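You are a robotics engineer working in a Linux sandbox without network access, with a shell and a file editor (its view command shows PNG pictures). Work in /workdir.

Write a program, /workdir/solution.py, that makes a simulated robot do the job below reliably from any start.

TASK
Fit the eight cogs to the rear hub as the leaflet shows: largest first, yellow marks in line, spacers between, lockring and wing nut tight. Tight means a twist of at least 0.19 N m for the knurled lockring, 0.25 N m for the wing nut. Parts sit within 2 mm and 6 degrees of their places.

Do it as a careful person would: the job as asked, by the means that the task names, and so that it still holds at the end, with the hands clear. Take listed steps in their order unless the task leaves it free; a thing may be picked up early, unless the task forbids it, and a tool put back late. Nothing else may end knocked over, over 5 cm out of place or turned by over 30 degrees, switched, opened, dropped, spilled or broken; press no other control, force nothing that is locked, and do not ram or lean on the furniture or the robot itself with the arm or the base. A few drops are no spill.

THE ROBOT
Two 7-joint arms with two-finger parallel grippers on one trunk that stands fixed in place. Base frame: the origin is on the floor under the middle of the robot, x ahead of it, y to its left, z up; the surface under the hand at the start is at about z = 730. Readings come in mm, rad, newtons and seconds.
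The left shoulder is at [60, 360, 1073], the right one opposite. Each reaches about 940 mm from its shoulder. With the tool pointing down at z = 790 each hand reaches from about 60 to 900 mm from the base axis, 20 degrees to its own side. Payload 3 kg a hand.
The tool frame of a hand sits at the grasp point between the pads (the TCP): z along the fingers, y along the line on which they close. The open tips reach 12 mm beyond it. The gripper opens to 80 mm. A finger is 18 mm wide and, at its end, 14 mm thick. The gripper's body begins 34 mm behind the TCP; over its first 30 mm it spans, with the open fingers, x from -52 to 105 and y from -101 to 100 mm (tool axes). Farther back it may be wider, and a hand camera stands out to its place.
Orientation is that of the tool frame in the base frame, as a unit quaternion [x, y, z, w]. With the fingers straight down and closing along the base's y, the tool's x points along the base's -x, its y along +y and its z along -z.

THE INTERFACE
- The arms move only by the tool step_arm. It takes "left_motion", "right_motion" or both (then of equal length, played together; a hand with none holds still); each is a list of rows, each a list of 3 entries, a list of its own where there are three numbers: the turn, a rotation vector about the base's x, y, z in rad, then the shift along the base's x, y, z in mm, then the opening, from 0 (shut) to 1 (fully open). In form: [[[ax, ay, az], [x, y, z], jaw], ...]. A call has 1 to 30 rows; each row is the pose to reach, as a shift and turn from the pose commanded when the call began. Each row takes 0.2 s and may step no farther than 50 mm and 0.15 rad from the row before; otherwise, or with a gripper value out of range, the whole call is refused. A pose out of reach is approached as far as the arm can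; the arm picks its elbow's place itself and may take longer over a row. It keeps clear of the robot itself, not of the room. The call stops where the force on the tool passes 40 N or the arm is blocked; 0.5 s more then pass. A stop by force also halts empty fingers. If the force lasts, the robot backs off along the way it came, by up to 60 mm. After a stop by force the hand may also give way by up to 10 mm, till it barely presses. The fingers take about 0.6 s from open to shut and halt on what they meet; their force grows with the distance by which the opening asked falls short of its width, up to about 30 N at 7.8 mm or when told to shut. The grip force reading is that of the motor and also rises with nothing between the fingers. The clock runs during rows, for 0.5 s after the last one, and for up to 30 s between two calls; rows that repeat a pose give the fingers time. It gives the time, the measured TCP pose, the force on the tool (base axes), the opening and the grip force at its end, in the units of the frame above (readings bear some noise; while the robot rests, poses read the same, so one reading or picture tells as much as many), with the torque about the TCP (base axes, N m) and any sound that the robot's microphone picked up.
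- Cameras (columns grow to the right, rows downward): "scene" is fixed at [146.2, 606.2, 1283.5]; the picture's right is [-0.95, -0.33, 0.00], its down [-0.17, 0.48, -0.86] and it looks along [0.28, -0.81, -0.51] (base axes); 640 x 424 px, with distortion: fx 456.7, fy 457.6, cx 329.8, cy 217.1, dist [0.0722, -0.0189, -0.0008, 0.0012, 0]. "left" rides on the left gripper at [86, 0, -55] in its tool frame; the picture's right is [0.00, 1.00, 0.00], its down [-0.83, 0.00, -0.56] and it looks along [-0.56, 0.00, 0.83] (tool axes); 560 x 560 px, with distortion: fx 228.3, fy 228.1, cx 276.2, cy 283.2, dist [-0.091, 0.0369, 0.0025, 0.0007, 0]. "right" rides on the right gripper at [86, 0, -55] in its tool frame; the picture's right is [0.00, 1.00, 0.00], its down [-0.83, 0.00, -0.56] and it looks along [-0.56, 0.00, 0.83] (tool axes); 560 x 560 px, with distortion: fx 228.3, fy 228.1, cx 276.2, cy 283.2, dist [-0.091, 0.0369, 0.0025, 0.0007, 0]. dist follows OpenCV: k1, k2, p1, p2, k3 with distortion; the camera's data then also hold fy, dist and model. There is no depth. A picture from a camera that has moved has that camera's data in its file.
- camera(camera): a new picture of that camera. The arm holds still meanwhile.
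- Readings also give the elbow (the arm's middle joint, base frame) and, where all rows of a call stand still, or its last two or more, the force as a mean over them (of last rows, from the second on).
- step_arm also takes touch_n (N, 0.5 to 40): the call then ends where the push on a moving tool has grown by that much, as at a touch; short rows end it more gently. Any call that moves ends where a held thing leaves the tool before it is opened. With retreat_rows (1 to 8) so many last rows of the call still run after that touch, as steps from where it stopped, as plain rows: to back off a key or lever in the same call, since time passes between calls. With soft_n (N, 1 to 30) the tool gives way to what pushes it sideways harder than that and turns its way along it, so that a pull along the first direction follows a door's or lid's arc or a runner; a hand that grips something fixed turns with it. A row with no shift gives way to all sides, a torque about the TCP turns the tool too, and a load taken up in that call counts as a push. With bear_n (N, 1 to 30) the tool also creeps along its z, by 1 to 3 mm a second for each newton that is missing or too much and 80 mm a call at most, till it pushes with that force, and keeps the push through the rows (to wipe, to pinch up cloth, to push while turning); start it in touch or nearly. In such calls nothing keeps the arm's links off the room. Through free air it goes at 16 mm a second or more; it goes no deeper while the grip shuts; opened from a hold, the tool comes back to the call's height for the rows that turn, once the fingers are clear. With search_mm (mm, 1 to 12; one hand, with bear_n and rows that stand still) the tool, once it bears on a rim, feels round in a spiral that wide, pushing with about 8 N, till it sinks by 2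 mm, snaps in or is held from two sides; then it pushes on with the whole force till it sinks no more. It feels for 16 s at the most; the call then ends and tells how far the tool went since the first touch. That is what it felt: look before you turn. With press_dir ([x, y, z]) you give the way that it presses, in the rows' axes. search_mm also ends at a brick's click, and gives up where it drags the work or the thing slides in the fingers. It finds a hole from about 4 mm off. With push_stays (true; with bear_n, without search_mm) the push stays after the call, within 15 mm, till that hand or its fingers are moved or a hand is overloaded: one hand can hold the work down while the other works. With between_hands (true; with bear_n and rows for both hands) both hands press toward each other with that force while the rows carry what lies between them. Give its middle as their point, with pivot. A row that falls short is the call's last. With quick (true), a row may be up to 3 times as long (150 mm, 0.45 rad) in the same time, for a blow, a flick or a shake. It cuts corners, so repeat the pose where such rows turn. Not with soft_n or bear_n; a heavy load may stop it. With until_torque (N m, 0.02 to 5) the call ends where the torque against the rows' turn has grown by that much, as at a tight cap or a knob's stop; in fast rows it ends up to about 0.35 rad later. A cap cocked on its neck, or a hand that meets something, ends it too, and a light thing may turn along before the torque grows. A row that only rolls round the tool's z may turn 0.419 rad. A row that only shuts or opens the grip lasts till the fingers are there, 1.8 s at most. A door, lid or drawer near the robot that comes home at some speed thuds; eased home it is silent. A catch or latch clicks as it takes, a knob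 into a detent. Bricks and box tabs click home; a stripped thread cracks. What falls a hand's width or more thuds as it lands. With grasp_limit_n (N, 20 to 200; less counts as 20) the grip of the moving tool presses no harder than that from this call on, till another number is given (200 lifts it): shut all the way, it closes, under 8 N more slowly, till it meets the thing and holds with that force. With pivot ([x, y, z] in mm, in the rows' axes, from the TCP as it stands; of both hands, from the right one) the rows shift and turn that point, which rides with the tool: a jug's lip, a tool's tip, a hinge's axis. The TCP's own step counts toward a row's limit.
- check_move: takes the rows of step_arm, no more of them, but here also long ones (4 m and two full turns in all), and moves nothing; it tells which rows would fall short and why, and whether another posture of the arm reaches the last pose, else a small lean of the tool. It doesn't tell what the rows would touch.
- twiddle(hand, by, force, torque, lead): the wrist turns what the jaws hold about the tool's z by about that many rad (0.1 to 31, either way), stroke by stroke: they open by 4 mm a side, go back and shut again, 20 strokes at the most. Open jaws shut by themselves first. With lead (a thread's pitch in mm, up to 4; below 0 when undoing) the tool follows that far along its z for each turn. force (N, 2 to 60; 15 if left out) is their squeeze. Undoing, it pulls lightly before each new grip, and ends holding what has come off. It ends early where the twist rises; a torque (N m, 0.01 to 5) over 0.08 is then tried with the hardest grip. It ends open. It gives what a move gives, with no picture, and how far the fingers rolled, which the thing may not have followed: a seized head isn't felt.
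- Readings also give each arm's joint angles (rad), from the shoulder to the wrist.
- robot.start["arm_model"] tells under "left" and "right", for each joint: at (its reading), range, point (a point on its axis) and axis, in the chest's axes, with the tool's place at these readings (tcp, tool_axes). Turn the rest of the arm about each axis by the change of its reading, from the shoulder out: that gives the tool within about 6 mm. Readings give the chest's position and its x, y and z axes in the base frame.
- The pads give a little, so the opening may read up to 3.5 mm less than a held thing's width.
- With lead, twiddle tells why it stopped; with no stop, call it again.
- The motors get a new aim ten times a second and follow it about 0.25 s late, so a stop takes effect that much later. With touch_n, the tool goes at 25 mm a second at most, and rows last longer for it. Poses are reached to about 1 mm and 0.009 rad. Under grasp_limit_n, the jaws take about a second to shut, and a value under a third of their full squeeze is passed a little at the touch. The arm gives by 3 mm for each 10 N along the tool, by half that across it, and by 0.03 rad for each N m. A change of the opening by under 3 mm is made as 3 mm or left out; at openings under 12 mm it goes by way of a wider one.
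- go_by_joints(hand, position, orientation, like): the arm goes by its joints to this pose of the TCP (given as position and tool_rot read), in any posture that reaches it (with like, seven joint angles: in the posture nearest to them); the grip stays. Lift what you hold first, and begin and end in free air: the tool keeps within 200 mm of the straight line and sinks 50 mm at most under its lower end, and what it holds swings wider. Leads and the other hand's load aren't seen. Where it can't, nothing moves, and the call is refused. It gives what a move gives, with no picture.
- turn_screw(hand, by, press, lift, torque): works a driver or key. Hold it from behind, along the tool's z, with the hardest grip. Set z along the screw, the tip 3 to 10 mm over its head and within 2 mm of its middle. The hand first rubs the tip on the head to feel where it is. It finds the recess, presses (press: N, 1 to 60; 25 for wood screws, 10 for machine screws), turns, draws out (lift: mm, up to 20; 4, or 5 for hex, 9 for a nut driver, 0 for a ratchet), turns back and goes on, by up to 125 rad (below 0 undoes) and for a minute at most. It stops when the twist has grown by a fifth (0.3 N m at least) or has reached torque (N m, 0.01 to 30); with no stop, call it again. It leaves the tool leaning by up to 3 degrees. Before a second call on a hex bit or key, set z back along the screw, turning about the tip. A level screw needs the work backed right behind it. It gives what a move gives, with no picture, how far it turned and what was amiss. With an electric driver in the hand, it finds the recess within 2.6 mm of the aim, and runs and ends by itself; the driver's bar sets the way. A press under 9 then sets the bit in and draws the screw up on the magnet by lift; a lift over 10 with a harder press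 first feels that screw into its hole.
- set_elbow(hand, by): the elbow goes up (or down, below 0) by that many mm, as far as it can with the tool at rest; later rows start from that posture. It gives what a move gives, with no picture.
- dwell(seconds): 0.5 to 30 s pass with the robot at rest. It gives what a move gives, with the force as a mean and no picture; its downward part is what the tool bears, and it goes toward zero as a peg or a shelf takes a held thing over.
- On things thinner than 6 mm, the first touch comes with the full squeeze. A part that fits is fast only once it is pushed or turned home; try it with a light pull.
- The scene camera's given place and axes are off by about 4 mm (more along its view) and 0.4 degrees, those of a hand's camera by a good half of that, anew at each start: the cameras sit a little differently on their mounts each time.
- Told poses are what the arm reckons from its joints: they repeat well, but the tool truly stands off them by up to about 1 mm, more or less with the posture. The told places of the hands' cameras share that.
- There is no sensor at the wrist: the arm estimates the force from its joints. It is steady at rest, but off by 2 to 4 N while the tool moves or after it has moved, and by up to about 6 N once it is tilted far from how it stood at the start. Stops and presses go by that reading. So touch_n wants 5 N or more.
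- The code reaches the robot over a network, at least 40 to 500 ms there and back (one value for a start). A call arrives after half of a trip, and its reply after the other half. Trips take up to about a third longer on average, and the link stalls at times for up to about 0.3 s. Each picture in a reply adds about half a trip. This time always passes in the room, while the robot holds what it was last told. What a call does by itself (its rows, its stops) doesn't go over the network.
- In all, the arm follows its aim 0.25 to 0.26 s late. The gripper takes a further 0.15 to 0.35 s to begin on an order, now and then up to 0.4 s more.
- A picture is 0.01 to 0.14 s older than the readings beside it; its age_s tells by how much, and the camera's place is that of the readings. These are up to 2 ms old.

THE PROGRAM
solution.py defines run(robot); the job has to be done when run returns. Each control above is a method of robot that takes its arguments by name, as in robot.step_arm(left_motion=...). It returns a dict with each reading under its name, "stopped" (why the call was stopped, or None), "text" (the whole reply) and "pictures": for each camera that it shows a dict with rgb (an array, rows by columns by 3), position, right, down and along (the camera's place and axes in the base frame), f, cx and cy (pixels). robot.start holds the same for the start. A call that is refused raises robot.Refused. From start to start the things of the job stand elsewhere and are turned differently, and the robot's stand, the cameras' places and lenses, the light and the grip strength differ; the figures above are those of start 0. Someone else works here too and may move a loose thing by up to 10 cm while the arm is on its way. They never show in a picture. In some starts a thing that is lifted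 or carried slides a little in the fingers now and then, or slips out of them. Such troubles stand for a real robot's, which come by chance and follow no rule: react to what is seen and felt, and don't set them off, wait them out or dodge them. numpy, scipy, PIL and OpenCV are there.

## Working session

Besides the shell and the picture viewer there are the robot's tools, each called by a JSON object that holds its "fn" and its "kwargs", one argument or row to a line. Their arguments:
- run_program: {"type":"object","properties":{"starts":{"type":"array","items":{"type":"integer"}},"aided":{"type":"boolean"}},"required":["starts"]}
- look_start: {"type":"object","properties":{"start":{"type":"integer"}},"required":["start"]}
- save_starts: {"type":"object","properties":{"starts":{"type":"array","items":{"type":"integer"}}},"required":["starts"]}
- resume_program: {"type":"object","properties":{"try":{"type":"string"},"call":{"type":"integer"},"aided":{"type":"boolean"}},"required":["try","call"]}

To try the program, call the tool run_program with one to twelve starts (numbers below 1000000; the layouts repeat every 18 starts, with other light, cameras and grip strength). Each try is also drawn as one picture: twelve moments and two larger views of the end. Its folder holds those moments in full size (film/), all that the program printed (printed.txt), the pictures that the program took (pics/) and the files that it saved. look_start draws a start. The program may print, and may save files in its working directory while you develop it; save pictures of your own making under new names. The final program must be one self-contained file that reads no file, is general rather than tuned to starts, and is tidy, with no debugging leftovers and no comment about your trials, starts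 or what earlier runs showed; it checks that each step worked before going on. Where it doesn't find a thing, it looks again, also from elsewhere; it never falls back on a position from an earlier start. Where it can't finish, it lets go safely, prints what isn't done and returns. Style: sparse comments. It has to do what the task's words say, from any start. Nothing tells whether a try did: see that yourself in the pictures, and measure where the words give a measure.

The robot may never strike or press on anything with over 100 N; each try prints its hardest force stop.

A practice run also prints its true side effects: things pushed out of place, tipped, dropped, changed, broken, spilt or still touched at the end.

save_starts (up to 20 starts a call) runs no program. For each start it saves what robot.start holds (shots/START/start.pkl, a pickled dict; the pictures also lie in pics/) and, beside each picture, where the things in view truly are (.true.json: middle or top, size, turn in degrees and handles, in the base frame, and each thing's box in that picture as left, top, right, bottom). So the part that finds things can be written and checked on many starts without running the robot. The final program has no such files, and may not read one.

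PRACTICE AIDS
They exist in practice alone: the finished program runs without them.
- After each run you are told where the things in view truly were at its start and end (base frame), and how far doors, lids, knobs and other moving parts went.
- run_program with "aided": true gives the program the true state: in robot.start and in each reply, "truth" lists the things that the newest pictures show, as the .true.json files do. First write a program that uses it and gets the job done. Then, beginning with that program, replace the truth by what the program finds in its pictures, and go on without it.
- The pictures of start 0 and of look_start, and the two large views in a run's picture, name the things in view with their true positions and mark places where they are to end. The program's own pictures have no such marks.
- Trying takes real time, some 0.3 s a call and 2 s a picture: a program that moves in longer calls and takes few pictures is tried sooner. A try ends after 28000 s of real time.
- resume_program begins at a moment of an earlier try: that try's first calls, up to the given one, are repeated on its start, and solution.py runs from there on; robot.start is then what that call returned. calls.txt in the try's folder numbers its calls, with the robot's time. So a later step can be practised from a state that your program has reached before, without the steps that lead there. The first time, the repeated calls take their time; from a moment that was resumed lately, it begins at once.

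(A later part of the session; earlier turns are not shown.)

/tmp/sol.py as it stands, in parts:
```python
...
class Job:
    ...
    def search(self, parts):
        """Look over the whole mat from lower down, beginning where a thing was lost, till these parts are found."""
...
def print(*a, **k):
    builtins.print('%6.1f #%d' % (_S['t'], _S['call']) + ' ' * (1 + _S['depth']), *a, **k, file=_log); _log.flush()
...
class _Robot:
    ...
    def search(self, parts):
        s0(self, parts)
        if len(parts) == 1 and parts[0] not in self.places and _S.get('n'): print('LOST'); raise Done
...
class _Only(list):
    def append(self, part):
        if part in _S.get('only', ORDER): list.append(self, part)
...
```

{"fn": "run_program", "kwargs": {
  "starts": [0,1,2,3,5,6,7,8,9,11,13,16],
  "aided": true
}}

```text
start 0: the program ran to its end; ended at 409 s after 211 calls; force stops 0; side effects: none; picture: runs/045_start0/film.png
truly, at the start (base frame, mm): twenty-one tooth cog middle [445.0, 50.0, 762.0], turned -80.0 degrees; cog spacer middle [550.0, -290.0, 756.0], turned -90.0 degrees; nineteen tooth cog middle [340.0, 145.0, 762.0], turned -115.0 degrees; cog spacer middle [550.0, -370.0, 756.0], turned -90.0 degrees; seventeen tooth cog middle [560.0, 50.0, 762.0], turned -60.0 degrees; cog spacer middle [550.0, -450.0, 756.0], turned -90.0 degrees; sixteen tooth cog middle [560.0, 155.0, 762.0], turned -105.0 degrees; cog spacer middle [475.0, -330.0, 756.0], turned -90.0 degrees; fifteen tooth cog middle [332.0, 35.0, 762.0], turned -90.0 degrees; cog spacer middle [475.0, -410.0, 756.0], turned -90.0 degrees; fourteen tooth cog middle [445.0, 160.0, 762.0], turned -70.0 degrees; cog spacer middle [475.0, -490.0, 756.0], turned -90.0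 degrees; thirteen tooth cog middle [560.0, -45.0, 762.0], turned -125.0 degrees; cog spacer middle [400.0, -290.0, 756.0], turned -90.0 degrees; twelve tooth cog middle [445.0, -53.0, 762.0], turned -75.0 degrees; axle sleeve middle [309.0, -126.0, 748.0], turned 16.0 degrees
truly, at the end (base frame, mm): twenty-one tooth cog middle [480.0, -165.0, 835.0], turned -90.0 degrees; cog spacer middle [550.0, -290.0, 756.0], turned -90.0 degrees; nineteen tooth cog middle [472.0, -23.0, 754.0], turned 91.0 degrees; cog spacer middle [550.0, -370.0, 756.0], turned -90.0 degrees; seventeen tooth cog middle [560.0, 50.0, 762.0], turned -60.0 degrees; cog spacer middle [550.0, -450.0, 756.0], turned -90.0 degrees; sixteen tooth cog middle [560.0, 155.0, 762.0], turned -105.0 degrees; cog spacer middle [475.0, -332.0, 756.0], turned -90.0 degrees; fifteen tooth cog middle [492.0, -233.0, 751.0], turned 104.0 degrees; cog spacer middle [475.0, -410.0, 756.0], turned -90.0 degrees; fourteen tooth cog middle [445.0, 160.0, 762.0], turned -70.0 degrees; cog spacer middle [475.0, -490.0, 756.0], turned -90.0 degrees; thirteen tooth cog middle [560.0, -45.0, 762.0], turned -125.0 degrees; cog spacer middle [400.0, -290.0, 756.0], turned -90.0 degrees; twelve tooth cog middle [455.0, -43.0, 758.0], turned -34.0 degrees; axle sleeve middle [309.0, -126.0, 748.0], turned 16.0 degrees

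start 1: the program ran to its end; ended at 400 s after 195 calls; force stops 0; side effects: none; picture: runs/045_start1/film.png
truly, at the start (base frame, mm): twenty-one tooth cog middle [445.0, 150.0, 762.0], turned -80.0 degrees; cog spacer middle [550.0, -190.0, 756.0], turned -90.0 degrees; nineteen tooth cog middle [340.0, 245.0, 762.0], turned -115.0 degrees; cog spacer middle [550.0, -270.0, 756.0], turned -90.0 degrees; seventeen tooth cog middle [560.0, 150.0, 762.0], turned -60.0 degrees; cog spacer middle [550.0, -350.0, 756.0], turned -90.0 degrees; sixteen tooth cog middle [560.0, 255.0, 762.0], turned -105.0 degrees; cog spacer middle [475.0, -230.0, 756.0], turned -90.0 degrees; fifteen tooth cog middle [332.0, 135.0, 762.0], turned -90.0 degrees; cog spacer middle [475.0, -310.0, 756.0], turned -90.0 degrees; fourteen tooth cog middle [445.0, 260.0, 762.0], turned -70.0 degrees; cog spacer middle [475.0, -390.0, 756.0], turned -90.0 degrees; thirteen tooth cog middle [560.0, 55.0, 762.0], turned -125.0 degrees; cog spacer middle [400.0, -190.0, 756.0], turned -90.0 degrees; twelve tooth cog middle [445.0, 47.0, 762.0], turned -75.0 degrees; axle sleeve middle [371.0, 99.0, 748.0], turned 41.0 degrees
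truly, at the end (base frame, mm): twenty-one tooth cog middle [480.0, -65.0, 835.0], turned -90.0 degrees; cog spacer middle [550.0, -190.0, 756.0], turned -90.0 degrees; nineteen tooth cog middle [340.0, 245.0, 762.0], turned -115.0 degrees; cog spacer middle [550.0, -270.0, 756.0], turned -90.0 degrees; seventeen tooth cog middle [519.0, 31.0, 755.0], turned 50.0 degrees; cog spacer middle [550.0, -350.0, 756.0], turned -90.0 degrees; sixteen tooth cog middle [560.0, 255.0, 762.0], turned -105.0 degrees; cog spacer middle [475.0, -232.0, 756.0], turned -90.0 degrees; fifteen tooth cog middle [332.0, 135.0, 762.0], turned -90.0 degrees; cog spacer middle [475.0, -310.0, 756.0], turned -90.0 degrees; fourteen tooth cog middle [482.0, -4.0, 754.0], turned 86.0 degrees; cog spacer middle [475.0, -390.0, 756.0], turned -90.0 degrees; thirteen tooth cog middle [560.0, 55.0, 762.0], turned -125.0 degrees; cog spacer middle [400.0, -190.0, 756.0], turned -90.0 degrees; twelve tooth cog middle [445.0, 47.0, 762.0], turned -75.0 degrees; axle sleeve middle [371.0, 99.0, 748.0], turned 41.0 degrees

start 2: the program ran to its end; ended at 401 s after 196 calls; force stops 0; side effects: none; picture: runs/045_start2/film.png
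truly, at the start (base frame, mm): twenty-one tooth cog middle [445.0, 150.0, 762.0], turned -80.0 degrees; cog spacer middle [550.0, -190.0, 756.0], turned -90.0 degrees; nineteen tooth cog middle [340.0, 245.0, 762.0], turned -115.0 degrees; cog spacer middle [550.0, -270.0, 756.0], turned -90.0 degrees; seventeen tooth cog middle [560.0, 150.0, 762.0], turned -60.0 degrees; cog spacer middle [550.0, -350.0, 756.0], turned -90.0 degrees; sixteen tooth cog middle [560.0, 255.0, 762.0], turned -105.0 degrees; cog spacer middle [475.0, -230.0, 756.0], turned -90.0 degrees; fifteen tooth cog middle [332.0, 135.0, 762.0], turned -90.0 degrees; cog spacer middle [475.0, -310.0, 756.0], turned -90.0 degrees; fourteen tooth cog middle [445.0, 260.0, 762.0], turned -70.0 degrees; cog spacer middle [475.0, -390.0, 756.0], turned -90.0 degrees; thirteen tooth cog middle [560.0, 55.0, 762.0], turned -125.0 degrees; cog spacer middle [400.0, -190.0, 756.0], turned -90.0 degrees; twelve tooth cog middle [445.0, 47.0, 762.0], turned -75.0 degrees; axle sleeve middle [420.0, 200.0, 748.0], turned -85.0 degrees
truly, at the end (base frame, mm): twenty-one tooth cog middle [480.0, -65.0, 835.0], turned -90.0 degrees; cog spacer middle [550.0, -190.0, 756.0], turned -90.0 degrees; nineteen tooth cog middle [340.0, 245.0, 762.0], turned -115.0 degrees; cog spacer middle [550.0, -270.0, 756.0], turned -90.0 degrees; seventeen tooth cog middle [560.0, 150.0, 762.0], turned -60.0 degrees; cog spacer middle [550.0, -350.0, 756.0], turned -90.0 degrees; sixteen tooth cog middle [388.0, -280.0, 740.0], turned -168.0 degrees; cog spacer middle [475.0, -232.0, 756.0], turned -90.0 degrees; fifteen tooth cog middle [332.0, 135.0, 762.0], turned -90.0 degrees; cog spacer middle [475.0, -310.0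, 756.0], turned -90.0 degrees; fourteen tooth cog middle [445.0, 260.0, 762.0], turned -70.0 degrees; cog spacer middle [475.0, -390.0, 756.0], turned -90.0 degrees; thirteen tooth cog middle [560.0, 55.0, 762.0], turned -125.0 degrees; cog spacer middle [400.0, -190.0, 756.0], turned -90.0 degrees; twelve tooth cog middle [445.0, 47.0, 762.0], turned -75.0 degrees; axle sleeve middle [420.0, 200.0, 748.0], turned -85.0 degrees

start 3: the program ran to its end; ended at 401 s after 176 calls; force stops 0; side effects: wh cog12 is still touched; picture: runs/045_start3/film.png
truly, at the start (base frame, mm): twenty-one tooth cog middle [495.0, 200.0, 762.0], turned -80.0 degrees; cog spacer middle [600.0, -140.0, 756.0], turned -90.0 degrees; nineteen tooth cog middle [390.0, 295.0, 762.0], turned -115.0 degrees; cog spacer middle [600.0, -220.0, 756.0], turned -90.0 degrees; seventeen tooth cog middle [610.0, 200.0, 762.0], turned -60.0 degrees; cog spacer middle [600.0, -300.0, 756.0], turned -90.0 degrees; sixteen tooth cog middle [610.0, 305.0, 762.0], turned -105.0 degrees; cog spacer middle [525.0, -180.0, 756.0], turned -90.0 degrees; fifteen tooth cog middle [382.0, 185.0, 762.0], turned -90.0 degrees; cog spacer middle [525.0, -260.0, 756.0], turned -90.0 degrees; fourteen tooth cog middle [495.0, 310.0, 762.0], turned -70.0 degrees; cog spacer middle [525.0, -340.0, 756.0], turned -90.0 degrees; thirteen tooth cog middle [610.0, 105.0, 762.0], turned -125.0 degrees; cog spacer middle [450.0, -140.0, 756.0], turned -90.0 degrees; twelve tooth cog middle [495.0, 97.0, 762.0], turned -75.0 degrees; axle sleeve middle [653.0, -27.0, 748.0], turned 110.0 degrees
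truly, at the end (base frame, mm): twenty-one tooth cog middle [530.0, -15.0, 835.0], turned -90.0 degrees; cog spacer middle [600.0, -140.0, 756.0], turned -90.0 degrees; nineteen tooth cog middle [390.0, 295.0, 762.0], turned -115.0 degrees; cog spacer middle [600.0, -220.0, 756.0], turned -90.0 degrees; seventeen tooth cog middle [610.0, 200.0, 762.0], turned -60.0 degrees; cog spacer middle [600.0, -300.0, 756.0], turned -90.0 degrees; cog spacer middle [525.0, -182.0, 756.0], turned -90.0 degrees; fifteen tooth cog middle [524.0, 92.0, 767.0], turned 19.0 degrees; cog spacer middle [525.0, -260.0, 756.0], turned -90.0 degrees; fourteen tooth cog middle [495.0, 310.0, 762.0], turned -70.0 degrees; cog spacer middle [525.0, -340.0, 756.0], turned -90.0 degrees; thirteen tooth cog middle [610.0, 105.0, 762.0], turned -125.0 degrees; cog spacer middle [450.0, -140.0, 756.0], turned -90.0 degrees; twelve tooth cog middle [494.0, 98.0, 778.0], turned -74.0 degrees; axle sleeve middle [653.0, -27.0, 748.0], turned 110.0 degrees; axle washer middle [390.0, -75.0, 752.0], turned -90.0 degrees

start 5: the program ran to its end; ended at 400 s after 234 calls; force stops 0; side effects: none; picture: runs/045_start5/film.png
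truly, at the start (base frame, mm): twenty-one tooth cog middle [445.0, 50.0, 762.0], turned -80.0 degrees; cog spacer middle [550.0, -290.0, 756.0], turned -90.0 degrees; nineteen tooth cog middle [340.0, 145.0, 762.0], turned -115.0 degrees; cog spacer middle [550.0, -370.0, 756.0], turned -90.0 degrees; seventeen tooth cog middle [560.0, 50.0, 762.0], turned -60.0 degrees; cog spacer middle [550.0, -450.0, 756.0], turned -90.0 degrees; sixteen tooth cog middle [560.0, 155.0, 762.0], turned -105.0 degrees; cog spacer middle [475.0, -330.0, 756.0], turned -90.0 degrees; fifteen tooth cog middle [332.0, 35.0, 762.0], turned -90.0 degrees; cog spacer middle [475.0, -410.0, 756.0], turned -90.0 degrees; fourteen tooth cog middle [445.0, 160.0, 762.0], turned -70.0 degrees; cog spacer middle [475.0, -490.0, 756.0], turned -90.0 degrees; thirteen tooth cog middle [560.0, -45.0, 762.0], turned -125.0 degrees; cog spacer middle [400.0, -290.0, 756.0], turned -90.0 degrees; twelve tooth cog middle [445.0, -53.0, 762.0], turned -75.0 degrees; axle sleeve middle [578.0, -242.0, 748.0], turned 41.0 degrees
truly, at the end (base frame, mm): twenty-one tooth cog middle [480.0, -165.0, 839.0], turned -90.0 degrees; cog spacer middle [550.0, -290.0, 756.0], turned -90.0 degrees; nineteen tooth cog middle [340.0, 145.0, 762.0], turned -115.0 degrees; cog spacer middle [550.0, -370.0, 756.0], turned -90.0 degrees; seventeen tooth cog middle [497.0, -83.0, 748.0], turned 85.0 degrees; cog spacer middle [550.0, -450.0, 756.0], turned -90.0 degrees; sixteen tooth cog middle [560.0, 155.0, 762.0], turned -105.0 degrees; cog spacer middle [475.0, -332.0, 756.0], turned -90.0 degrees; fifteen tooth cog middle [332.0, 35.0, 762.0], turned -90.0 degrees; cog spacer middle [475.0, -410.0, 756.0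], turned -90.0 degrees; fourteen tooth cog middle [488.0, -110.0, 757.0], turned 68.0 degrees; cog spacer middle [475.0, -490.0, 756.0], turned -90.0 degrees; thirteen tooth cog middle [489.0, 94.0, 740.0], turned -130.0 degrees; cog spacer middle [400.0, -290.0, 756.0], turned -90.0 degrees; twelve tooth cog middle [444.0, -52.0, 762.0], turned -73.0 degrees; axle sleeve middle [578.0, -242.0, 748.0], turned 40.0 degrees

start 6: the program ran to its end; ended at 400 s after 237 calls; force stops 0; side effects: none; picture: runs/045_start6/film.png
truly, at the start (base frame, mm): twenty-one tooth cog middle [545.0, 100.0, 762.0], turned -80.0 degrees; cog spacer middle [650.0, -240.0, 756.0], turned -90.0 degrees; nineteen tooth cog middle [440.0, 195.0, 762.0], turned -115.0 degrees; cog spacer middle [650.0, -320.0, 756.0], turned -90.0 degrees; seventeen tooth cog middle [660.0, 100.0, 762.0], turned -60.0 degrees; cog spacer middle [650.0, -400.0, 756.0], turned -90.0 degrees; sixteen tooth cog middle [660.0, 205.0, 762.0], turned -105.0 degrees; cog spacer middle [575.0, -280.0, 756.0], turned -90.0 degrees; fifteen tooth cog middle [432.0, 85.0, 762.0], turned -90.0 degrees; cog spacer middle [575.0, -360.0, 756.0], turned -90.0 degrees; fourteen tooth cog middle [545.0, 210.0, 762.0], turned -70.0 degrees; cog spacer middle [575.0, -440.0, 756.0], turned -90.0 degrees; thirteen tooth cog middle [660.0, 5.0, 762.0], turned -125.0 degrees; cog spacer middle [500.0, -240.0, 756.0], turned -90.0 degrees; twelve tooth cog middle [545.0, -3.0, 762.0], turned -75.0 degrees; axle sleeve middle [695.0, -82.0, 748.0], turned -22.0 degrees
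truly, at the end (base frame, mm): twenty-one tooth cog middle [580.0, -115.0, 835.0], turned -90.0 degrees; cog spacer middle [650.0, -240.0, 756.0], turned -90.0 degrees; nineteen tooth cog middle [440.0, 195.0, 762.0], turned -115.0 degrees; cog spacer middle [650.0, -320.0, 756.0], turned -90.0 degrees; seventeen tooth cog middle [660.0, 100.0, 762.0], turned -60.0 degrees; cog spacer middle [650.0, -400.0, 756.0], turned -90.0 degrees; sixteen tooth cog middle [614.0, -56.0, 751.0], turned 45.0 degrees; cog spacer middle [575.0, -282.0, 756.0], turned -90.0 degrees; fifteen tooth cog middle [432.0, 85.0, 762.0], turned -90.0 degrees; cog spacer middle [575.0, -360.0, 756.0], turned -90.0 degrees; fourteen tooth cog middle [545.0, 210.0, 762.0], turned -70.0 degrees; cog spacer middle [575.0, -440.0, 756.0], turned -90.0 degrees; thirteen tooth cog middle [660.0, 5.0, 762.0], turned -125.0 degrees; cog spacer middle [500.0, -240.0, 756.0], turned -90.0 degrees; twelve tooth cog middle [462.0, -305.0, 740.0], turned -90.0 degrees; axle sleeve middle [695.0, -82.0, 748.0], turned -22.0 degrees

start 7: the program ran to its end; ended at 402 s after 229 calls; force stops 0; side effects: wh cog15 is still touched; picture: runs/045_start7/film.png
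truly, at the start (base frame, mm): twenty-one tooth cog middle [545.0, 200.0, 762.0], turned -80.0 degrees; cog spacer middle [650.0, -140.0, 756.0], turned -90.0 degrees; nineteen tooth cog middle [440.0, 295.0, 762.0], turned -115.0 degrees; cog spacer middle [650.0, -220.0, 756.0], turned -90.0 degrees; seventeen tooth cog middle [660.0, 200.0, 762.0], turned -60.0 degrees; cog spacer middle [650.0, -300.0, 756.0], turned -90.0 degrees; sixteen tooth cog middle [660.0, 305.0, 762.0], turned -105.0 degrees; cog spacer middle [575.0, -180.0, 756.0], turned -90.0 degrees; fifteen tooth cog middle [432.0, 185.0, 762.0], turned -90.0 degrees; cog spacer middle [575.0, -260.0, 756.0], turned -90.0 degrees; fourteen tooth cog middle [545.0, 310.0, 762.0], turned -70.0 degrees; cog spacer middle [575.0, -340.0, 756.0], turned -90.0 degrees; thirteen tooth cog middle [660.0, 105.0, 762.0], turned -125.0 degrees; cog spacer middle [500.0, -140.0, 756.0], turned -90.0 degrees; twelve tooth cog middle [545.0, 97.0, 762.0], turned -75.0 degrees; axle sleeve middle [658.0, -40.0, 748.0], turned -79.0 degrees
truly, at the end (base frame, mm): twenty-one tooth cog middle [580.0, -15.0, 835.0], turned -90.0 degrees; cog spacer middle [650.0, -140.0, 756.0], turned -90.0 degrees; nineteen tooth cog middle [568.0, 126.0, 755.0], turned 80.0 degrees; cog spacer middle [650.0, -220.0, 756.0], turned -90.0 degrees; seventeen tooth cog middle [660.0, 200.0, 762.0], turned -60.0 degrees; cog spacer middle [650.0, -300.0, 756.0], turned -90.0 degrees; sixteen tooth cog middle [660.0, 305.0, 762.0], turned -105.0 degrees; cog spacer middle [575.0, -182.0, 756.0], turned -90.0 degrees; fifteen tooth cog middle [651.0, -13.0, 926.0], turned -89.0 degrees; cog spacer middle [575.0, -260.0, 756.0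], turned -90.0 degrees; fourteen tooth cog middle [545.0, 311.0, 762.0], turned -70.0 degrees; cog spacer middle [575.0, -340.0, 756.0], turned -90.0 degrees; thirteen tooth cog middle [660.0, 105.0, 762.0], turned -125.0 degrees; cog spacer middle [500.0, -140.0, 756.0], turned -90.0 degrees; twelve tooth cog middle [550.0, 109.0, 759.0], turned -80.0 degrees; axle sleeve middle [658.0, -40.0, 748.0], turned -79.0 degrees

start 8: the program ran to its end; ended at 404 s after 208 calls; force stops 0; side effects: none; picture: runs/045_start8/film.png
truly, at the start (base frame, mm): twenty-one tooth cog middle [445.0, 150.0, 762.0], turned -80.0 degrees; cog spacer middle [550.0, -190.0, 756.0], turned -90.0 degrees; nineteen tooth cog middle [340.0, 245.0, 762.0], turned -115.0 degrees; cog spacer middle [550.0, -270.0, 756.0], turned -90.0 degrees; seventeen tooth cog middle [560.0, 150.0, 762.0], turned -60.0 degrees; cog spacer middle [550.0, -350.0, 756.0], turned -90.0 degrees; sixteen tooth cog middle [560.0, 255.0, 762.0], turned -105.0 degrees; cog spacer middle [475.0, -230.0, 756.0], turned -90.0 degrees; fifteen tooth cog middle [332.0, 135.0, 762.0], turned -90.0 degrees; cog spacer middle [475.0, -310.0, 756.0], turned -90.0 degrees; fourteen tooth cog middle [445.0, 260.0, 762.0], turned -70.0 degrees; cog spacer middle [475.0, -390.0, 756.0], turned -90.0 degrees; thirteen tooth cog middle [560.0, 55.0, 762.0], turned -125.0 degrees; cog spacer middle [400.0, -190.0, 756.0], turned -90.0 degrees; twelve tooth cog middle [445.0, 47.0, 762.0], turned -75.0 degrees; axle sleeve middle [491.0, 113.0, 748.0], turned -179.0 degrees
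truly, at the end (base frame, mm): twenty-one tooth cog middle [480.0, -65.0, 835.0], turned -90.0 degrees; cog spacer middle [550.0, -190.0, 756.0], turned -90.0 degrees; nineteen tooth cog middle [340.0, 245.0, 762.0], turned -115.0 degrees; cog spacer middle [550.0, -270.0, 756.0], turned -90.0 degrees; seventeen tooth cog middle [526.0, 32.0, 756.0], turned 58.0 degrees; cog spacer middle [550.0, -350.0, 756.0], turned -90.0 degrees; sixteen tooth cog middle [560.0, 255.0, 762.0], turned -105.0 degrees; cog spacer middle [475.0, -232.0, 756.0], turned -90.0 degrees; fifteen tooth cog middle [332.0, 135.0, 762.0], turned -90.0 degrees; cog spacer middle [475.0, -310.0, 756.0], turned -90.0 degrees; fourteen tooth cog middle [488.0, 13.0, 753.0], turned 101.0 degrees; cog spacer middle [475.0, -390.0, 756.0], turned -90.0 degrees; cog spacer middle [400.0, -190.0, 756.0], turned -90.0 degrees; twelve tooth cog middle [445.0, 47.0, 762.0], turned -75.0 degrees; axle washer middle [340.0, -125.0, 752.0], turned -90.0 degrees; knurled lockring middle [340.0, 35.0, 746.0], turned -90.0 degrees

start 9: the program ran to its end; ended at 403 s after 187 calls; force stops 1, the hardest at 40 N; side effects: none; picture: runs/045_start9/film.png
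truly, at the start (base frame, mm): twenty-one tooth cog middle [445.0, 150.0, 762.0], turned -80.0 degrees; cog spacer middle [550.0, -190.0, 756.0], turned -90.0 degrees; nineteen tooth cog middle [340.0, 245.0, 762.0], turned -115.0 degrees; cog spacer middle [550.0, -270.0, 756.0], turned -90.0 degrees; seventeen tooth cog middle [560.0, 150.0, 762.0], turned -60.0 degrees; cog spacer middle [550.0, -350.0, 756.0], turned -90.0 degrees; sixteen tooth cog middle [560.0, 255.0, 762.0], turned -105.0 degrees; cog spacer middle [475.0, -230.0, 756.0], turned -90.0 degrees; fifteen tooth cog middle [332.0, 135.0, 762.0], turned -90.0 degrees; cog spacer middle [475.0, -310.0, 756.0], turned -90.0 degrees; fourteen tooth cog middle [445.0, 260.0, 762.0], turned -70.0 degrees; cog spacer middle [475.0, -390.0, 756.0], turned -90.0 degrees; thirteen tooth cog middle [560.0, 55.0, 762.0], turned -125.0 degrees; cog spacer middle [400.0, -190.0, 756.0], turned -90.0 degrees; twelve tooth cog middle [445.0, 47.0, 762.0], turned -75.0 degrees; axle sleeve middle [318.0, -201.0, 748.0], turned 1.0 degrees
truly, at the end (base frame, mm): twenty-one tooth cog middle [480.0, -65.0, 835.0], turned -90.0 degrees; cog spacer middle [550.0, -190.0, 756.0], turned -90.0 degrees; nineteen tooth cog middle [340.0, 245.0, 762.0], turned -115.0 degrees; cog spacer middle [550.0, -270.0, 756.0], turned -90.0 degrees; seventeen tooth cog middle [560.0, 150.0, 762.0], turned -60.0 degrees; cog spacer middle [550.0, -350.0, 756.0], turned -90.0 degrees; sixteen tooth cog middle [392.0, -277.0, 740.0], turned 145.0 degrees; cog spacer middle [475.0, -232.0, 756.0], turned -90.0 degrees; fifteen tooth cog middle [332.0, 135.0, 762.0], turned -90.0 degrees; cog spacer middle [475.0, -310.0, 756.0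], turned -90.0 degrees; fourteen tooth cog middle [445.0, 260.0, 762.0], turned -70.0 degrees; cog spacer middle [475.0, -390.0, 756.0], turned -90.0 degrees; thirteen tooth cog middle [560.0, 55.0, 762.0], turned -125.0 degrees; cog spacer middle [400.0, -190.0, 756.0], turned -90.0 degrees; twelve tooth cog middle [439.0, 59.0, 758.0], turned -73.0 degrees; axle sleeve middle [318.0, -201.0, 748.0], turned 1.0 degrees

start 11: the program ran to its end; ended at 401 s after 205 calls; force stops 1, the hardest at 40 N; side effects: none; picture: runs/045_start11/film.png
truly, at the start (base frame, mm): twenty-one tooth cog middle [445.0, 150.0, 762.0], turned -80.0 degrees; cog spacer middle [550.0, -190.0, 756.0], turned -90.0 degrees; nineteen tooth cog middle [340.0, 245.0, 762.0], turned -115.0 degrees; cog spacer middle [550.0, -270.0, 756.0], turned -90.0 degrees; seventeen tooth cog middle [560.0, 150.0, 762.0], turned -60.0 degrees; cog spacer middle [550.0, -350.0, 756.0], turned -90.0 degrees; sixteen tooth cog middle [560.0, 255.0, 762.0], turned -105.0 degrees; cog spacer middle [475.0, -230.0, 756.0], turned -90.0 degrees; fifteen tooth cog middle [332.0, 135.0, 762.0], turned -90.0 degrees; cog spacer middle [475.0, -310.0, 756.0], turned -90.0 degrees; fourteen tooth cog middle [445.0, 260.0, 762.0], turned -70.0 degrees; cog spacer middle [475.0, -390.0, 756.0], turned -90.0 degrees; thirteen tooth cog middle [560.0, 55.0, 762.0], turned -125.0 degrees; cog spacer middle [400.0, -190.0, 756.0], turned -90.0 degrees; twelve tooth cog middle [445.0, 47.0, 762.0], turned -75.0 degrees; axle sleeve middle [485.0, 240.0, 748.0], turned -100.0 degrees
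truly, at the end (base frame, mm): twenty-one tooth cog middle [480.0, -65.0, 835.0], turned -90.0 degrees; cog spacer middle [550.0, -190.0, 756.0], turned -90.0 degrees; nineteen tooth cog middle [476.0, 40.0, 758.0], turned 103.0 degrees; cog spacer middle [550.0, -270.0, 756.0], turned -90.0 degrees; seventeen tooth cog middle [560.0, 150.0, 762.0], turned -60.0 degrees; cog spacer middle [550.0, -350.0, 756.0], turned -90.0 degrees; sixteen tooth cog middle [560.0, 255.0, 762.0], turned -105.0 degrees; cog spacer middle [475.0, -232.0, 756.0], turned -90.0 degrees; fifteen tooth cog middle [332.0, 135.0, 762.0], turned -90.0 degrees; cog spacer middle [475.0, -310.0, 756.0], turned -90.0 degrees; fourteen tooth cog middle [337.0, -231.0, 740.0], turned -30.0 degrees; cog spacer middle [475.0, -390.0, 756.0], turned -90.0 degrees; thirteen tooth cog middle [560.0, 55.0, 762.0], turned -125.0 degrees; cog spacer middle [400.0, -190.0, 756.0], turned -90.0 degrees; twelve tooth cog middle [444.0, 48.0, 762.0], turned -72.0 degrees; axle sleeve middle [485.0, 240.0, 748.0], turned -100.0 degrees

start 13: the program ran to its end; ended at 401 s after 189 calls; force stops 0; side effects: none; picture: runs/045_start13/film.png
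truly, at the start (base frame, mm): twenty-one tooth cog middle [445.0, 150.0, 762.0], turned -80.0 degrees; cog spacer middle [550.0, -190.0, 756.0], turned -90.0 degrees; nineteen tooth cog middle [340.0, 245.0, 762.0], turned -115.0 degrees; cog spacer middle [550.0, -270.0, 756.0], turned -90.0 degrees; seventeen tooth cog middle [560.0, 150.0, 762.0], turned -60.0 degrees; cog spacer middle [550.0, -350.0, 756.0], turned -90.0 degrees; sixteen tooth cog middle [560.0, 255.0, 762.0], turned -105.0 degrees; cog spacer middle [475.0, -230.0, 756.0], turned -90.0 degrees; fifteen tooth cog middle [332.0, 135.0, 762.0], turned -90.0 degrees; cog spacer middle [475.0, -310.0, 756.0], turned -90.0 degrees; fourteen tooth cog middle [445.0, 260.0, 762.0], turned -70.0 degrees; cog spacer middle [475.0, -390.0, 756.0], turned -90.0 degrees; thirteen tooth cog middle [560.0, 55.0, 762.0], turned -125.0 degrees; cog spacer middle [400.0, -190.0, 756.0], turned -90.0 degrees; twelve tooth cog middle [445.0, 47.0, 762.0], turned -75.0 degrees; axle sleeve middle [383.0, -237.0, 748.0], turned -109.0 degrees
truly, at the end (base frame, mm): twenty-one tooth cog middle [480.0, -65.0, 835.0], turned -90.0 degrees; cog spacer middle [550.0, -190.0, 756.0], turned -90.0 degrees; nineteen tooth cog middle [340.0, 245.0, 762.0], turned -115.0 degrees; cog spacer middle [550.0, -270.0, 756.0], turned -90.0 degrees; seventeen tooth cog middle [560.0, 150.0, 762.0], turned -60.0 degrees; cog spacer middle [550.0, -350.0, 756.0], turned -90.0 degrees; sixteen tooth cog middle [560.0, 255.0, 762.0], turned -105.0 degrees; cog spacer middle [475.0, -232.0, 756.0], turned -90.0 degrees; fifteen tooth cog middle [332.0, 135.0, 762.0], turned -90.0 degrees; cog spacer middle [475.0, -310.0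, 756.0], turned -90.0 degrees; fourteen tooth cog middle [445.0, 260.0, 762.0], turned -70.0 degrees; cog spacer middle [475.0, -390.0, 756.0], turned -90.0 degrees; thirteen tooth cog middle [560.0, 55.0, 762.0], turned -125.0 degrees; cog spacer middle [400.0, -190.0, 756.0], turned -90.0 degrees; twelve tooth cog middle [486.0, 96.0, 740.0], turned -110.0 degrees; axle sleeve middle [383.0, -237.0, 748.0], turned -109.0 degrees

start 16: the program ran to its end; ended at 400 s after 189 calls; force stops 0; side effects: none; picture: runs/045_start16/film.png
truly, at the start (base frame, mm): twenty-one tooth cog middle [545.0, 150.0, 762.0], turned -80.0 degrees; cog spacer middle [650.0, -190.0, 756.0], turned -90.0 degrees; nineteen tooth cog middle [440.0, 245.0, 762.0], turned -115.0 degrees; cog spacer middle [650.0, -270.0, 756.0], turned -90.0 degrees; seventeen tooth cog middle [660.0, 150.0, 762.0], turned -60.0 degrees; cog spacer middle [650.0, -350.0, 756.0], turned -90.0 degrees; sixteen tooth cog middle [660.0, 255.0, 762.0], turned -105.0 degrees; cog spacer middle [575.0, -230.0, 756.0], turned -90.0 degrees; fifteen tooth cog middle [432.0, 135.0, 762.0], turned -90.0 degrees; cog spacer middle [575.0, -310.0, 756.0], turned -90.0 degrees; fourteen tooth cog middle [545.0, 260.0, 762.0], turned -70.0 degrees; cog spacer middle [575.0, -390.0, 756.0], turned -90.0 degrees; thirteen tooth cog middle [660.0, 55.0, 762.0], turned -125.0 degrees; cog spacer middle [500.0, -190.0, 756.0], turned -90.0 degrees; twelve tooth cog middle [545.0, 47.0, 762.0], turned -75.0 degrees; axle sleeve middle [542.0, 93.0, 748.0], turned -55.0 degrees
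truly, at the end (base frame, mm): twenty-one tooth cog middle [580.0, -66.0, 835.0], turned -90.0 degrees; cog spacer middle [650.0, -190.0, 756.0], turned -90.0 degrees; nineteen tooth cog middle [440.0, 245.0, 762.0], turned -115.0 degrees; cog spacer middle [650.0, -270.0, 756.0], turned -90.0 degrees; seventeen tooth cog middle [660.0, 150.0, 762.0], turned -60.0 degrees; cog spacer middle [650.0, -350.0, 756.0], turned -90.0 degrees; sixteen tooth cog middle [438.0, -228.0, 740.0], turned 150.0 degrees; cog spacer middle [574.0, -232.0, 756.0], turned -90.0 degrees; fifteen tooth cog middle [432.0, 135.0, 762.0], turned -90.0 degrees; cog spacer middle [575.0, -310.0, 756.0], turned -90.0 degrees; fourteen tooth cog middle [545.0, 260.0, 762.0], turned -70.0 degrees; cog spacer middle [575.0, -390.0, 756.0], turned -90.0 degrees; thirteen tooth cog middle [577.0, -8.0, 754.0], turned 104.0 degrees; cog spacer middle [500.0, -190.0, 756.0], turned -90.0 degrees; twelve tooth cog middle [552.0, 50.0, 763.0], turned -84.0 degrees; axle sleeve middle [542.0, 93.0, 748.0], turned -55.0 degrees
```

```bash
cd /workdir; dev/ct 045 | cut -c1-300
```

```text
-- 045_start0
  #81 19T from 70 lies [([-9.0, 142.0], 754, 159)];#119 slipped out of the fingers;
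  #144 15T from 70 lies [([12.0, -68.0], 751, 160)];
-- 045_start1
  #80 17T from 70 lies [([49.0, 84.0], 760, 170)];
  #113 14T from 54 lies [([3.0, 61.0], 754, 161)];
-- 045_start11
  #80 14T from 69 lies [([13.0, 68.0], 751, 158)];#108 fish_out;#139 turn_over;#154 lay face down;#170 FORCE;OK;
  #204 19T from 70 lies [([-4.0, 105.0], 758, 152)];
-- 045_start13
  #81 12T from 70 lies [([55.0, -46.0], 750, 158)];#110 fish_out;#142 turn_over;#158 lay face down;OK;
-- 045_start16
  #80 16T from 69 lies [([-7.0, 76.0], 760, 170)];#119 turn_over;#135 lay face down;OK;
  #184 13T from 55 lies [([-3.0, 58.0], 754, 180)];
-- 045_start2
  #80 16T from 70 lies [([-13.0, 78.0], 761, 169)];#119 turn_over;#135 lay face down;#160 slipped out of the fingers;OK;
-- 045_start3
  #80 15T from 55 lies [([-4.0, 106.0], 757, 33)];#165 LOST;
-- 045_start5
  #80 13T from 69 lies [([19.0, 142.0], 740, 0)];OK;
  #140 17T from 69 lies [([17.0, 83.0], 748, 166)];
  #173 14T from 54 lies [([8.0, 55.0], 757, 166)];
-- 045_start6
  #80 12T from 56 lies [([80.0, -65.0], 740, 180)];#121 turn_over;#137 lay face down;OK;#166 slipped out of the fingers;OK;
  #213 16T from 70 lies [([34.0, 59.0], 751, 160)];
-- 045_start7
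  #82 19T from 69 lies [([-12.0, 141.0], 755, 157)];
  #127 15T from 70 lies [([12.0, 70.0], 750, 161)];#155 fish_out;#193 turn_over;#209 lay face down;
-- 045_start8
  #80 17T from 69 lies [([47.0, 91.0], 760, 168)];
  #113 14T from 69 lies [([8.0, 78.0], 753, 176)];
-- 045_start9
  #79 16T from 54 lies [([-10.0, 58.0], 754, 180)];#107 fish_out;#138 turn_over;#152 FORCE;#154 lay face down;#175 slipped out of the fingers;
```

```bash
cd /workdir; for x in "045_start1 80 100" "045_start1 113 200" "045_start0 81 130" "045_start7 82 115" "045_start8 80 100" "045_start5 140 160"; do set -- $x; echo "--- $x"; dev/lg $1 $2 $3 170 | grep -E "CHECK|HANG|is_on|lies_on|====|take_stock .*:|approach|! |pin " | head -24 ; done
```

```text
--- 045_start1 80 100
 166.1 #80 ! thread_on dropped on purpose
 166.1 #80 ! mount dropped on purpose
 171.7 #84 > lies_on_top 17-tooth cog
 182.8 #92 HANG 0.13 P(480.2 -64.0 871.5 y140.3 l2.2) side 8 true [([529.0, 18.0, 760.0], 23.0, 170)]
 182.8 #92 < lies_on_top False
 182.8 #92 > is_on 17-tooth cog
 187.9 #94 CHECK 17-tooth cog 0.16 dz 7.8 [([529.0, 18.0, 760.0], 23.0, 170)]
 194.2 #99 CHECK 17-tooth cog 0.32 dz 9.5 [([529.0, 18.0, 760.0], 23.0, 170)]
 194.2 #99 < is_on True
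 194.2 #99 ========= 14-tooth cog real 647
--- 045_start1 113 200
 218.8 #113 ! thread_on dropped on purpose
 218.8 #113 ! mount dropped on purpose
 224.6 #117 > lies_on_top 14-tooth cog
 234.3 #125 HANG 0.19 P(484.5 -65.1 863.1 y-178.1 l51.3) side -1 true [([482.0, -4.0, 754.0], 86.0, 161)]
 234.3 #125 < lies_on_top False
 234.3 #125 > is_on 14-tooth cog
 238.0 #127 CHECK 14-tooth cog 0.14 dz 12.0 [([482.0, -4.0, 754.0], 86.0, 161)]
 244.1 #132 CHECK 14-tooth cog 0.14 dz 4.9 [([482.0, -4.0, 754.0], 86.0, 161)]
 244.1 #132 < is_on False
 253.1 #138 < take_stock None 14g:0.65(482 -6 754)
 269.9 #141 pin 14-tooth cog 0.30 P(480.4 -4.1 753.8 y-4.8 l0.0) true [([482.0, -4.0, 754.0], 86.0, 161)]
--- 045_start0 81 130
 151.6 #81 ! thread_on dropped on purpose
 151.6 #81 ! mount dropped on purpose
 156.9 #85 > lies_on_top 19-tooth cog
 165.3 #93 HANG 0.13 P(486.1 -156.9 865.2 y-175.2 l30.2) side 46 true [([472.0, -23.0, 754.0], 91.0, 159)]
 165.3 #93 < lies_on_top False
 165.3 #93 > is_on 19-tooth cog
 169.6 #95 CHECK 19-tooth cog 0.38 dz 6.9 [([472.0, -23.0, 754.0], 91.0, 159)]
 181.2 #104 CHECK 19-tooth cog 0.40 dz 6.8 [([472.0, -23.0, 754.0], 91.0, 159)]
 191.3 #112 CHECK 19-tooth cog 0.41 dz 6.5 [([472.0, -23.0, 754.0], 91.0, 159)]
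 191.3 #112 < is_on True
 191.3 #112 ========= 15-tooth cog real 574
 195.3 #115 pin 15-tooth cog 0.82 P(332.3 35.2 762.0 y-180.0 l0.0) true [([332.0, 35.0, 762.0], -90.0, 0)]
 195.3 #115 < approach Grip(left 332.5 36.6 769.5 y80.0 t34.0 ((34, 7.5), 0, 0))
 203.0 #119 ! take it slipped out of the fingers
 203.0 #119 ! mount it slipped out of the fingers
 218.8 #130 < take_stock None 15g:0.84(333 36 762)
--- 045_start7 82 115
 146.6 #82 ! thread_on dropped on purpose
 146.6 #82 ! mount dropped on purpose
 151.5 #86 > lies_on_top 19-tooth cog
 159.5 #94 HANG 0.13 P(586.6 -12.5 865.0 y135.3 l38.7) side 18 true [([568.0, 126.0, 755.0], 80.0, 157)]
 159.5 #94 < lies_on_top False
 159.5 #94 > is_on 19-tooth cog
 164.1 #96 CHECK 19-tooth cog 0.43 dz 6.4 [([568.0, 126.0, 755.0], 80.0, 157)]
 174.6 #105 CHECK 19-tooth cog 0.43 dz 6.4 [([568.0, 126.0, 755.0], 80.0, 157)]
 183.8 #113 CHECK 19-tooth cog 0.44 dz 6.0 [([568.0, 126.0, 755.0], 80.0, 157)]
 183.8 #113 < is_on True
 183.8 #113 ========= 15-tooth cog real 581
--- 045_start8 80 100
 147.4 #80 ! thread_on dropped on purpose
 147.4 #80 ! mount dropped on purpose
 152.2 #84 > lies_on_top 17-tooth cog
 161.1 #92 HANG 0.13 P(480.3 -64.6 869.2 y-132.5 l3.1) side -173 true [([528.0, 26.0, 760.0], 44.0, 168)]
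 161.1 #92 < lies_on_top False
 161.1 #92 > is_on 17-tooth cog
 165.7 #94 CHECK 17-tooth cog 0.19 dz 9.7 [([528.0, 26.0, 760.0], 44.0, 168)]
 171.6 #99 CHECK 17-tooth cog 0.36 dz 9.8 [([528.0, 26.0, 760.0], 44.0, 168)]
 171.6 #99 < is_on True
 171.6 #99 ========= 14-tooth cog real 561
--- 045_start5 140 160
 229.7 #140 ! thread_on dropped on purpose
 229.7 #140 ! mount dropped on purpose
 234.2 #144 > lies_on_top 17-tooth cog
 242.5 #152 HANG 0.13 P(481.9 -163.1 870.4 y143.3 l10.8) side 58 true [([497.0, -82.0, 748.0], 85.0, 166)]
 242.5 #152 < lies_on_top False
 242.5 #152 > is_on 17-tooth cog
 246.8 #154 CHECK 17-tooth cog 0.18 dz 9.8 [([497.0, -82.0, 748.0], 85.0, 166)]
 251.8 #159 CHECK 17-tooth cog 0.36 dz 9.9 [([497.0, -82.0, 748.0], 85.0, 166)]
 251.8 #159 < is_on True
 251.8 #159 ========= 14-tooth cog real 775
```

```bash
cd /workdir; python3 - <<'E'
import glob,re,collections,numpy as np
D=collections.defaultdict(list)
for f in glob.glob('runs/0{}*/log.txt'.format('3[57]'))+glob.glob('runs/043*/log.txt')+glob.glob('runs/030*/log.txt'):
    for l in open(f):
        m=re.search(r'#(\d+) +CHECK (.*?) (-?\d\.\d\d) dz (\S+)',l)
        if m and 'cog' in m[2]: D[m[2]].append((float(m[3]),float(m[4]),f.split('/')[1],m[1]))
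for k,v in D.items():
    q=np.array([x[0] for x in v if x[1]<3.5]); print(k,len(v),np.percentile(q,[0,10,50,100]).round(2),[x for x in v if x[1]>=3.5 or x[0]<0.5])
E
```

```text
21-tooth cog 74 [0.59 0.66 0.74 0.81] [(0.83, 18.8, '037_start98', '57'), (0.8, 16.7, '035_start94', '84'), (0.81, 14.7, '037_start95', '56'), (0.81, 11.3, '035_start84', '57'), (0.86, 10.4, '037_start104', '56'), (0.83, 20.0, '037_start99', '57'), (0.75, 11.2, '035_start92', '57'), (0.85, 21.1, '037_start103', '57'), (0.79, 20.8, '035_start97', '56'), (0.84, 19.8, '035_start85', '57'), (0.82, 11.1, '035_start90', '56'), (0.8, 9.3, '037_start105', '57'), (0.84, 20.4, '035_start88', '57'), (0.79, 11.1, '037_start100', '57'), (0.82, 11.6, '035_start93', '57'), (0.84, 14.8, '035_start86', '57'), (0.82, 19.9, '037_start106', '57'), (0.8, 10.4, '035_start91', '56'), (0.8, 11.5, '035_start89', '56'), (0.72, 19.2, '037_start107', '117'), (0.76, 10.7, '035_start87', '57'), (0.86, 11.7, '037_start96', '56'), (0.84, 10.6, '037_start102', '57'), (0.68, 23.3, '037_start101', '56'), (0.85, 8.4, '043_start105', '57'), (0.83, 19.2, '030_start80', '57'), (0.86, 17.9, '030_start76', '82'), (0.72, 10.3, '030_start73', '57'), (0.85, 19.6, '030_start78', '55'), (0.71, 9.9, '030_start74', '57'), (0.83, 12.4, '030_start72', '56'), (0.8, 10.8, '030_start79', '57'), (0.81, 19.0, '030_start82', '57'), (0.69, 18.4, '030_start77', '55'), (0.79, 19.3, '030_start81', '57'), (0.76, 11.1, '030_start83', '57'), (0.85, 10.8, '030_start75', '57')]
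19-tooth cog 37 [0.53 0.6  0.68 0.76] []
17-tooth cog 39 [0.47 0.58 0.64 0.7 ] [(0.16, 6.0, '035_start91', '161'), (0.15, 6.6, '035_start91', '166'), (0.47, 0.7, '030_start72', '157')]
16-tooth cog 37 [0.51 0.56 0.62 0.68] []
15-tooth cog 37 [0.52 0.61 0.66 0.71] []
14-tooth cog 37 [0.54 0.66 0.7  0.76] []
13-tooth cog 37 [0.58 0.64 0.72 0.8 ] []
12-tooth cog 52 [0.05 0.11 0.74 0.83] [(0.06, 0.7, '035_start97', '391'), (0.14, 1.9, '035_start97', '396'), (0.1, -3.0, '035_start90', '391'), (0.1, 1.2, '035_start90', '396'), (0.05, -0.5, '037_start106', '409'), (0.14, 2.2, '037_start106', '414'), (0.12, -0.5, '030_start77', '386'), (0.13, 4.4, '030_start77', '391'), (0.14, -0.5, '030_start77', '422'), (0.12, 8.2, '030_start77', '427'), (0.11, -0.5, '030_start77', '458'), (0.15, 7.8, '030_start77', '463'), (0.12, -0.5, '030_start77', '494'), (0.12, 7.6, '030_start77', '499'), (0.11, -1.1, '030_start77', '530'), (0.13, 7.8, '030_start77', '535')]
```

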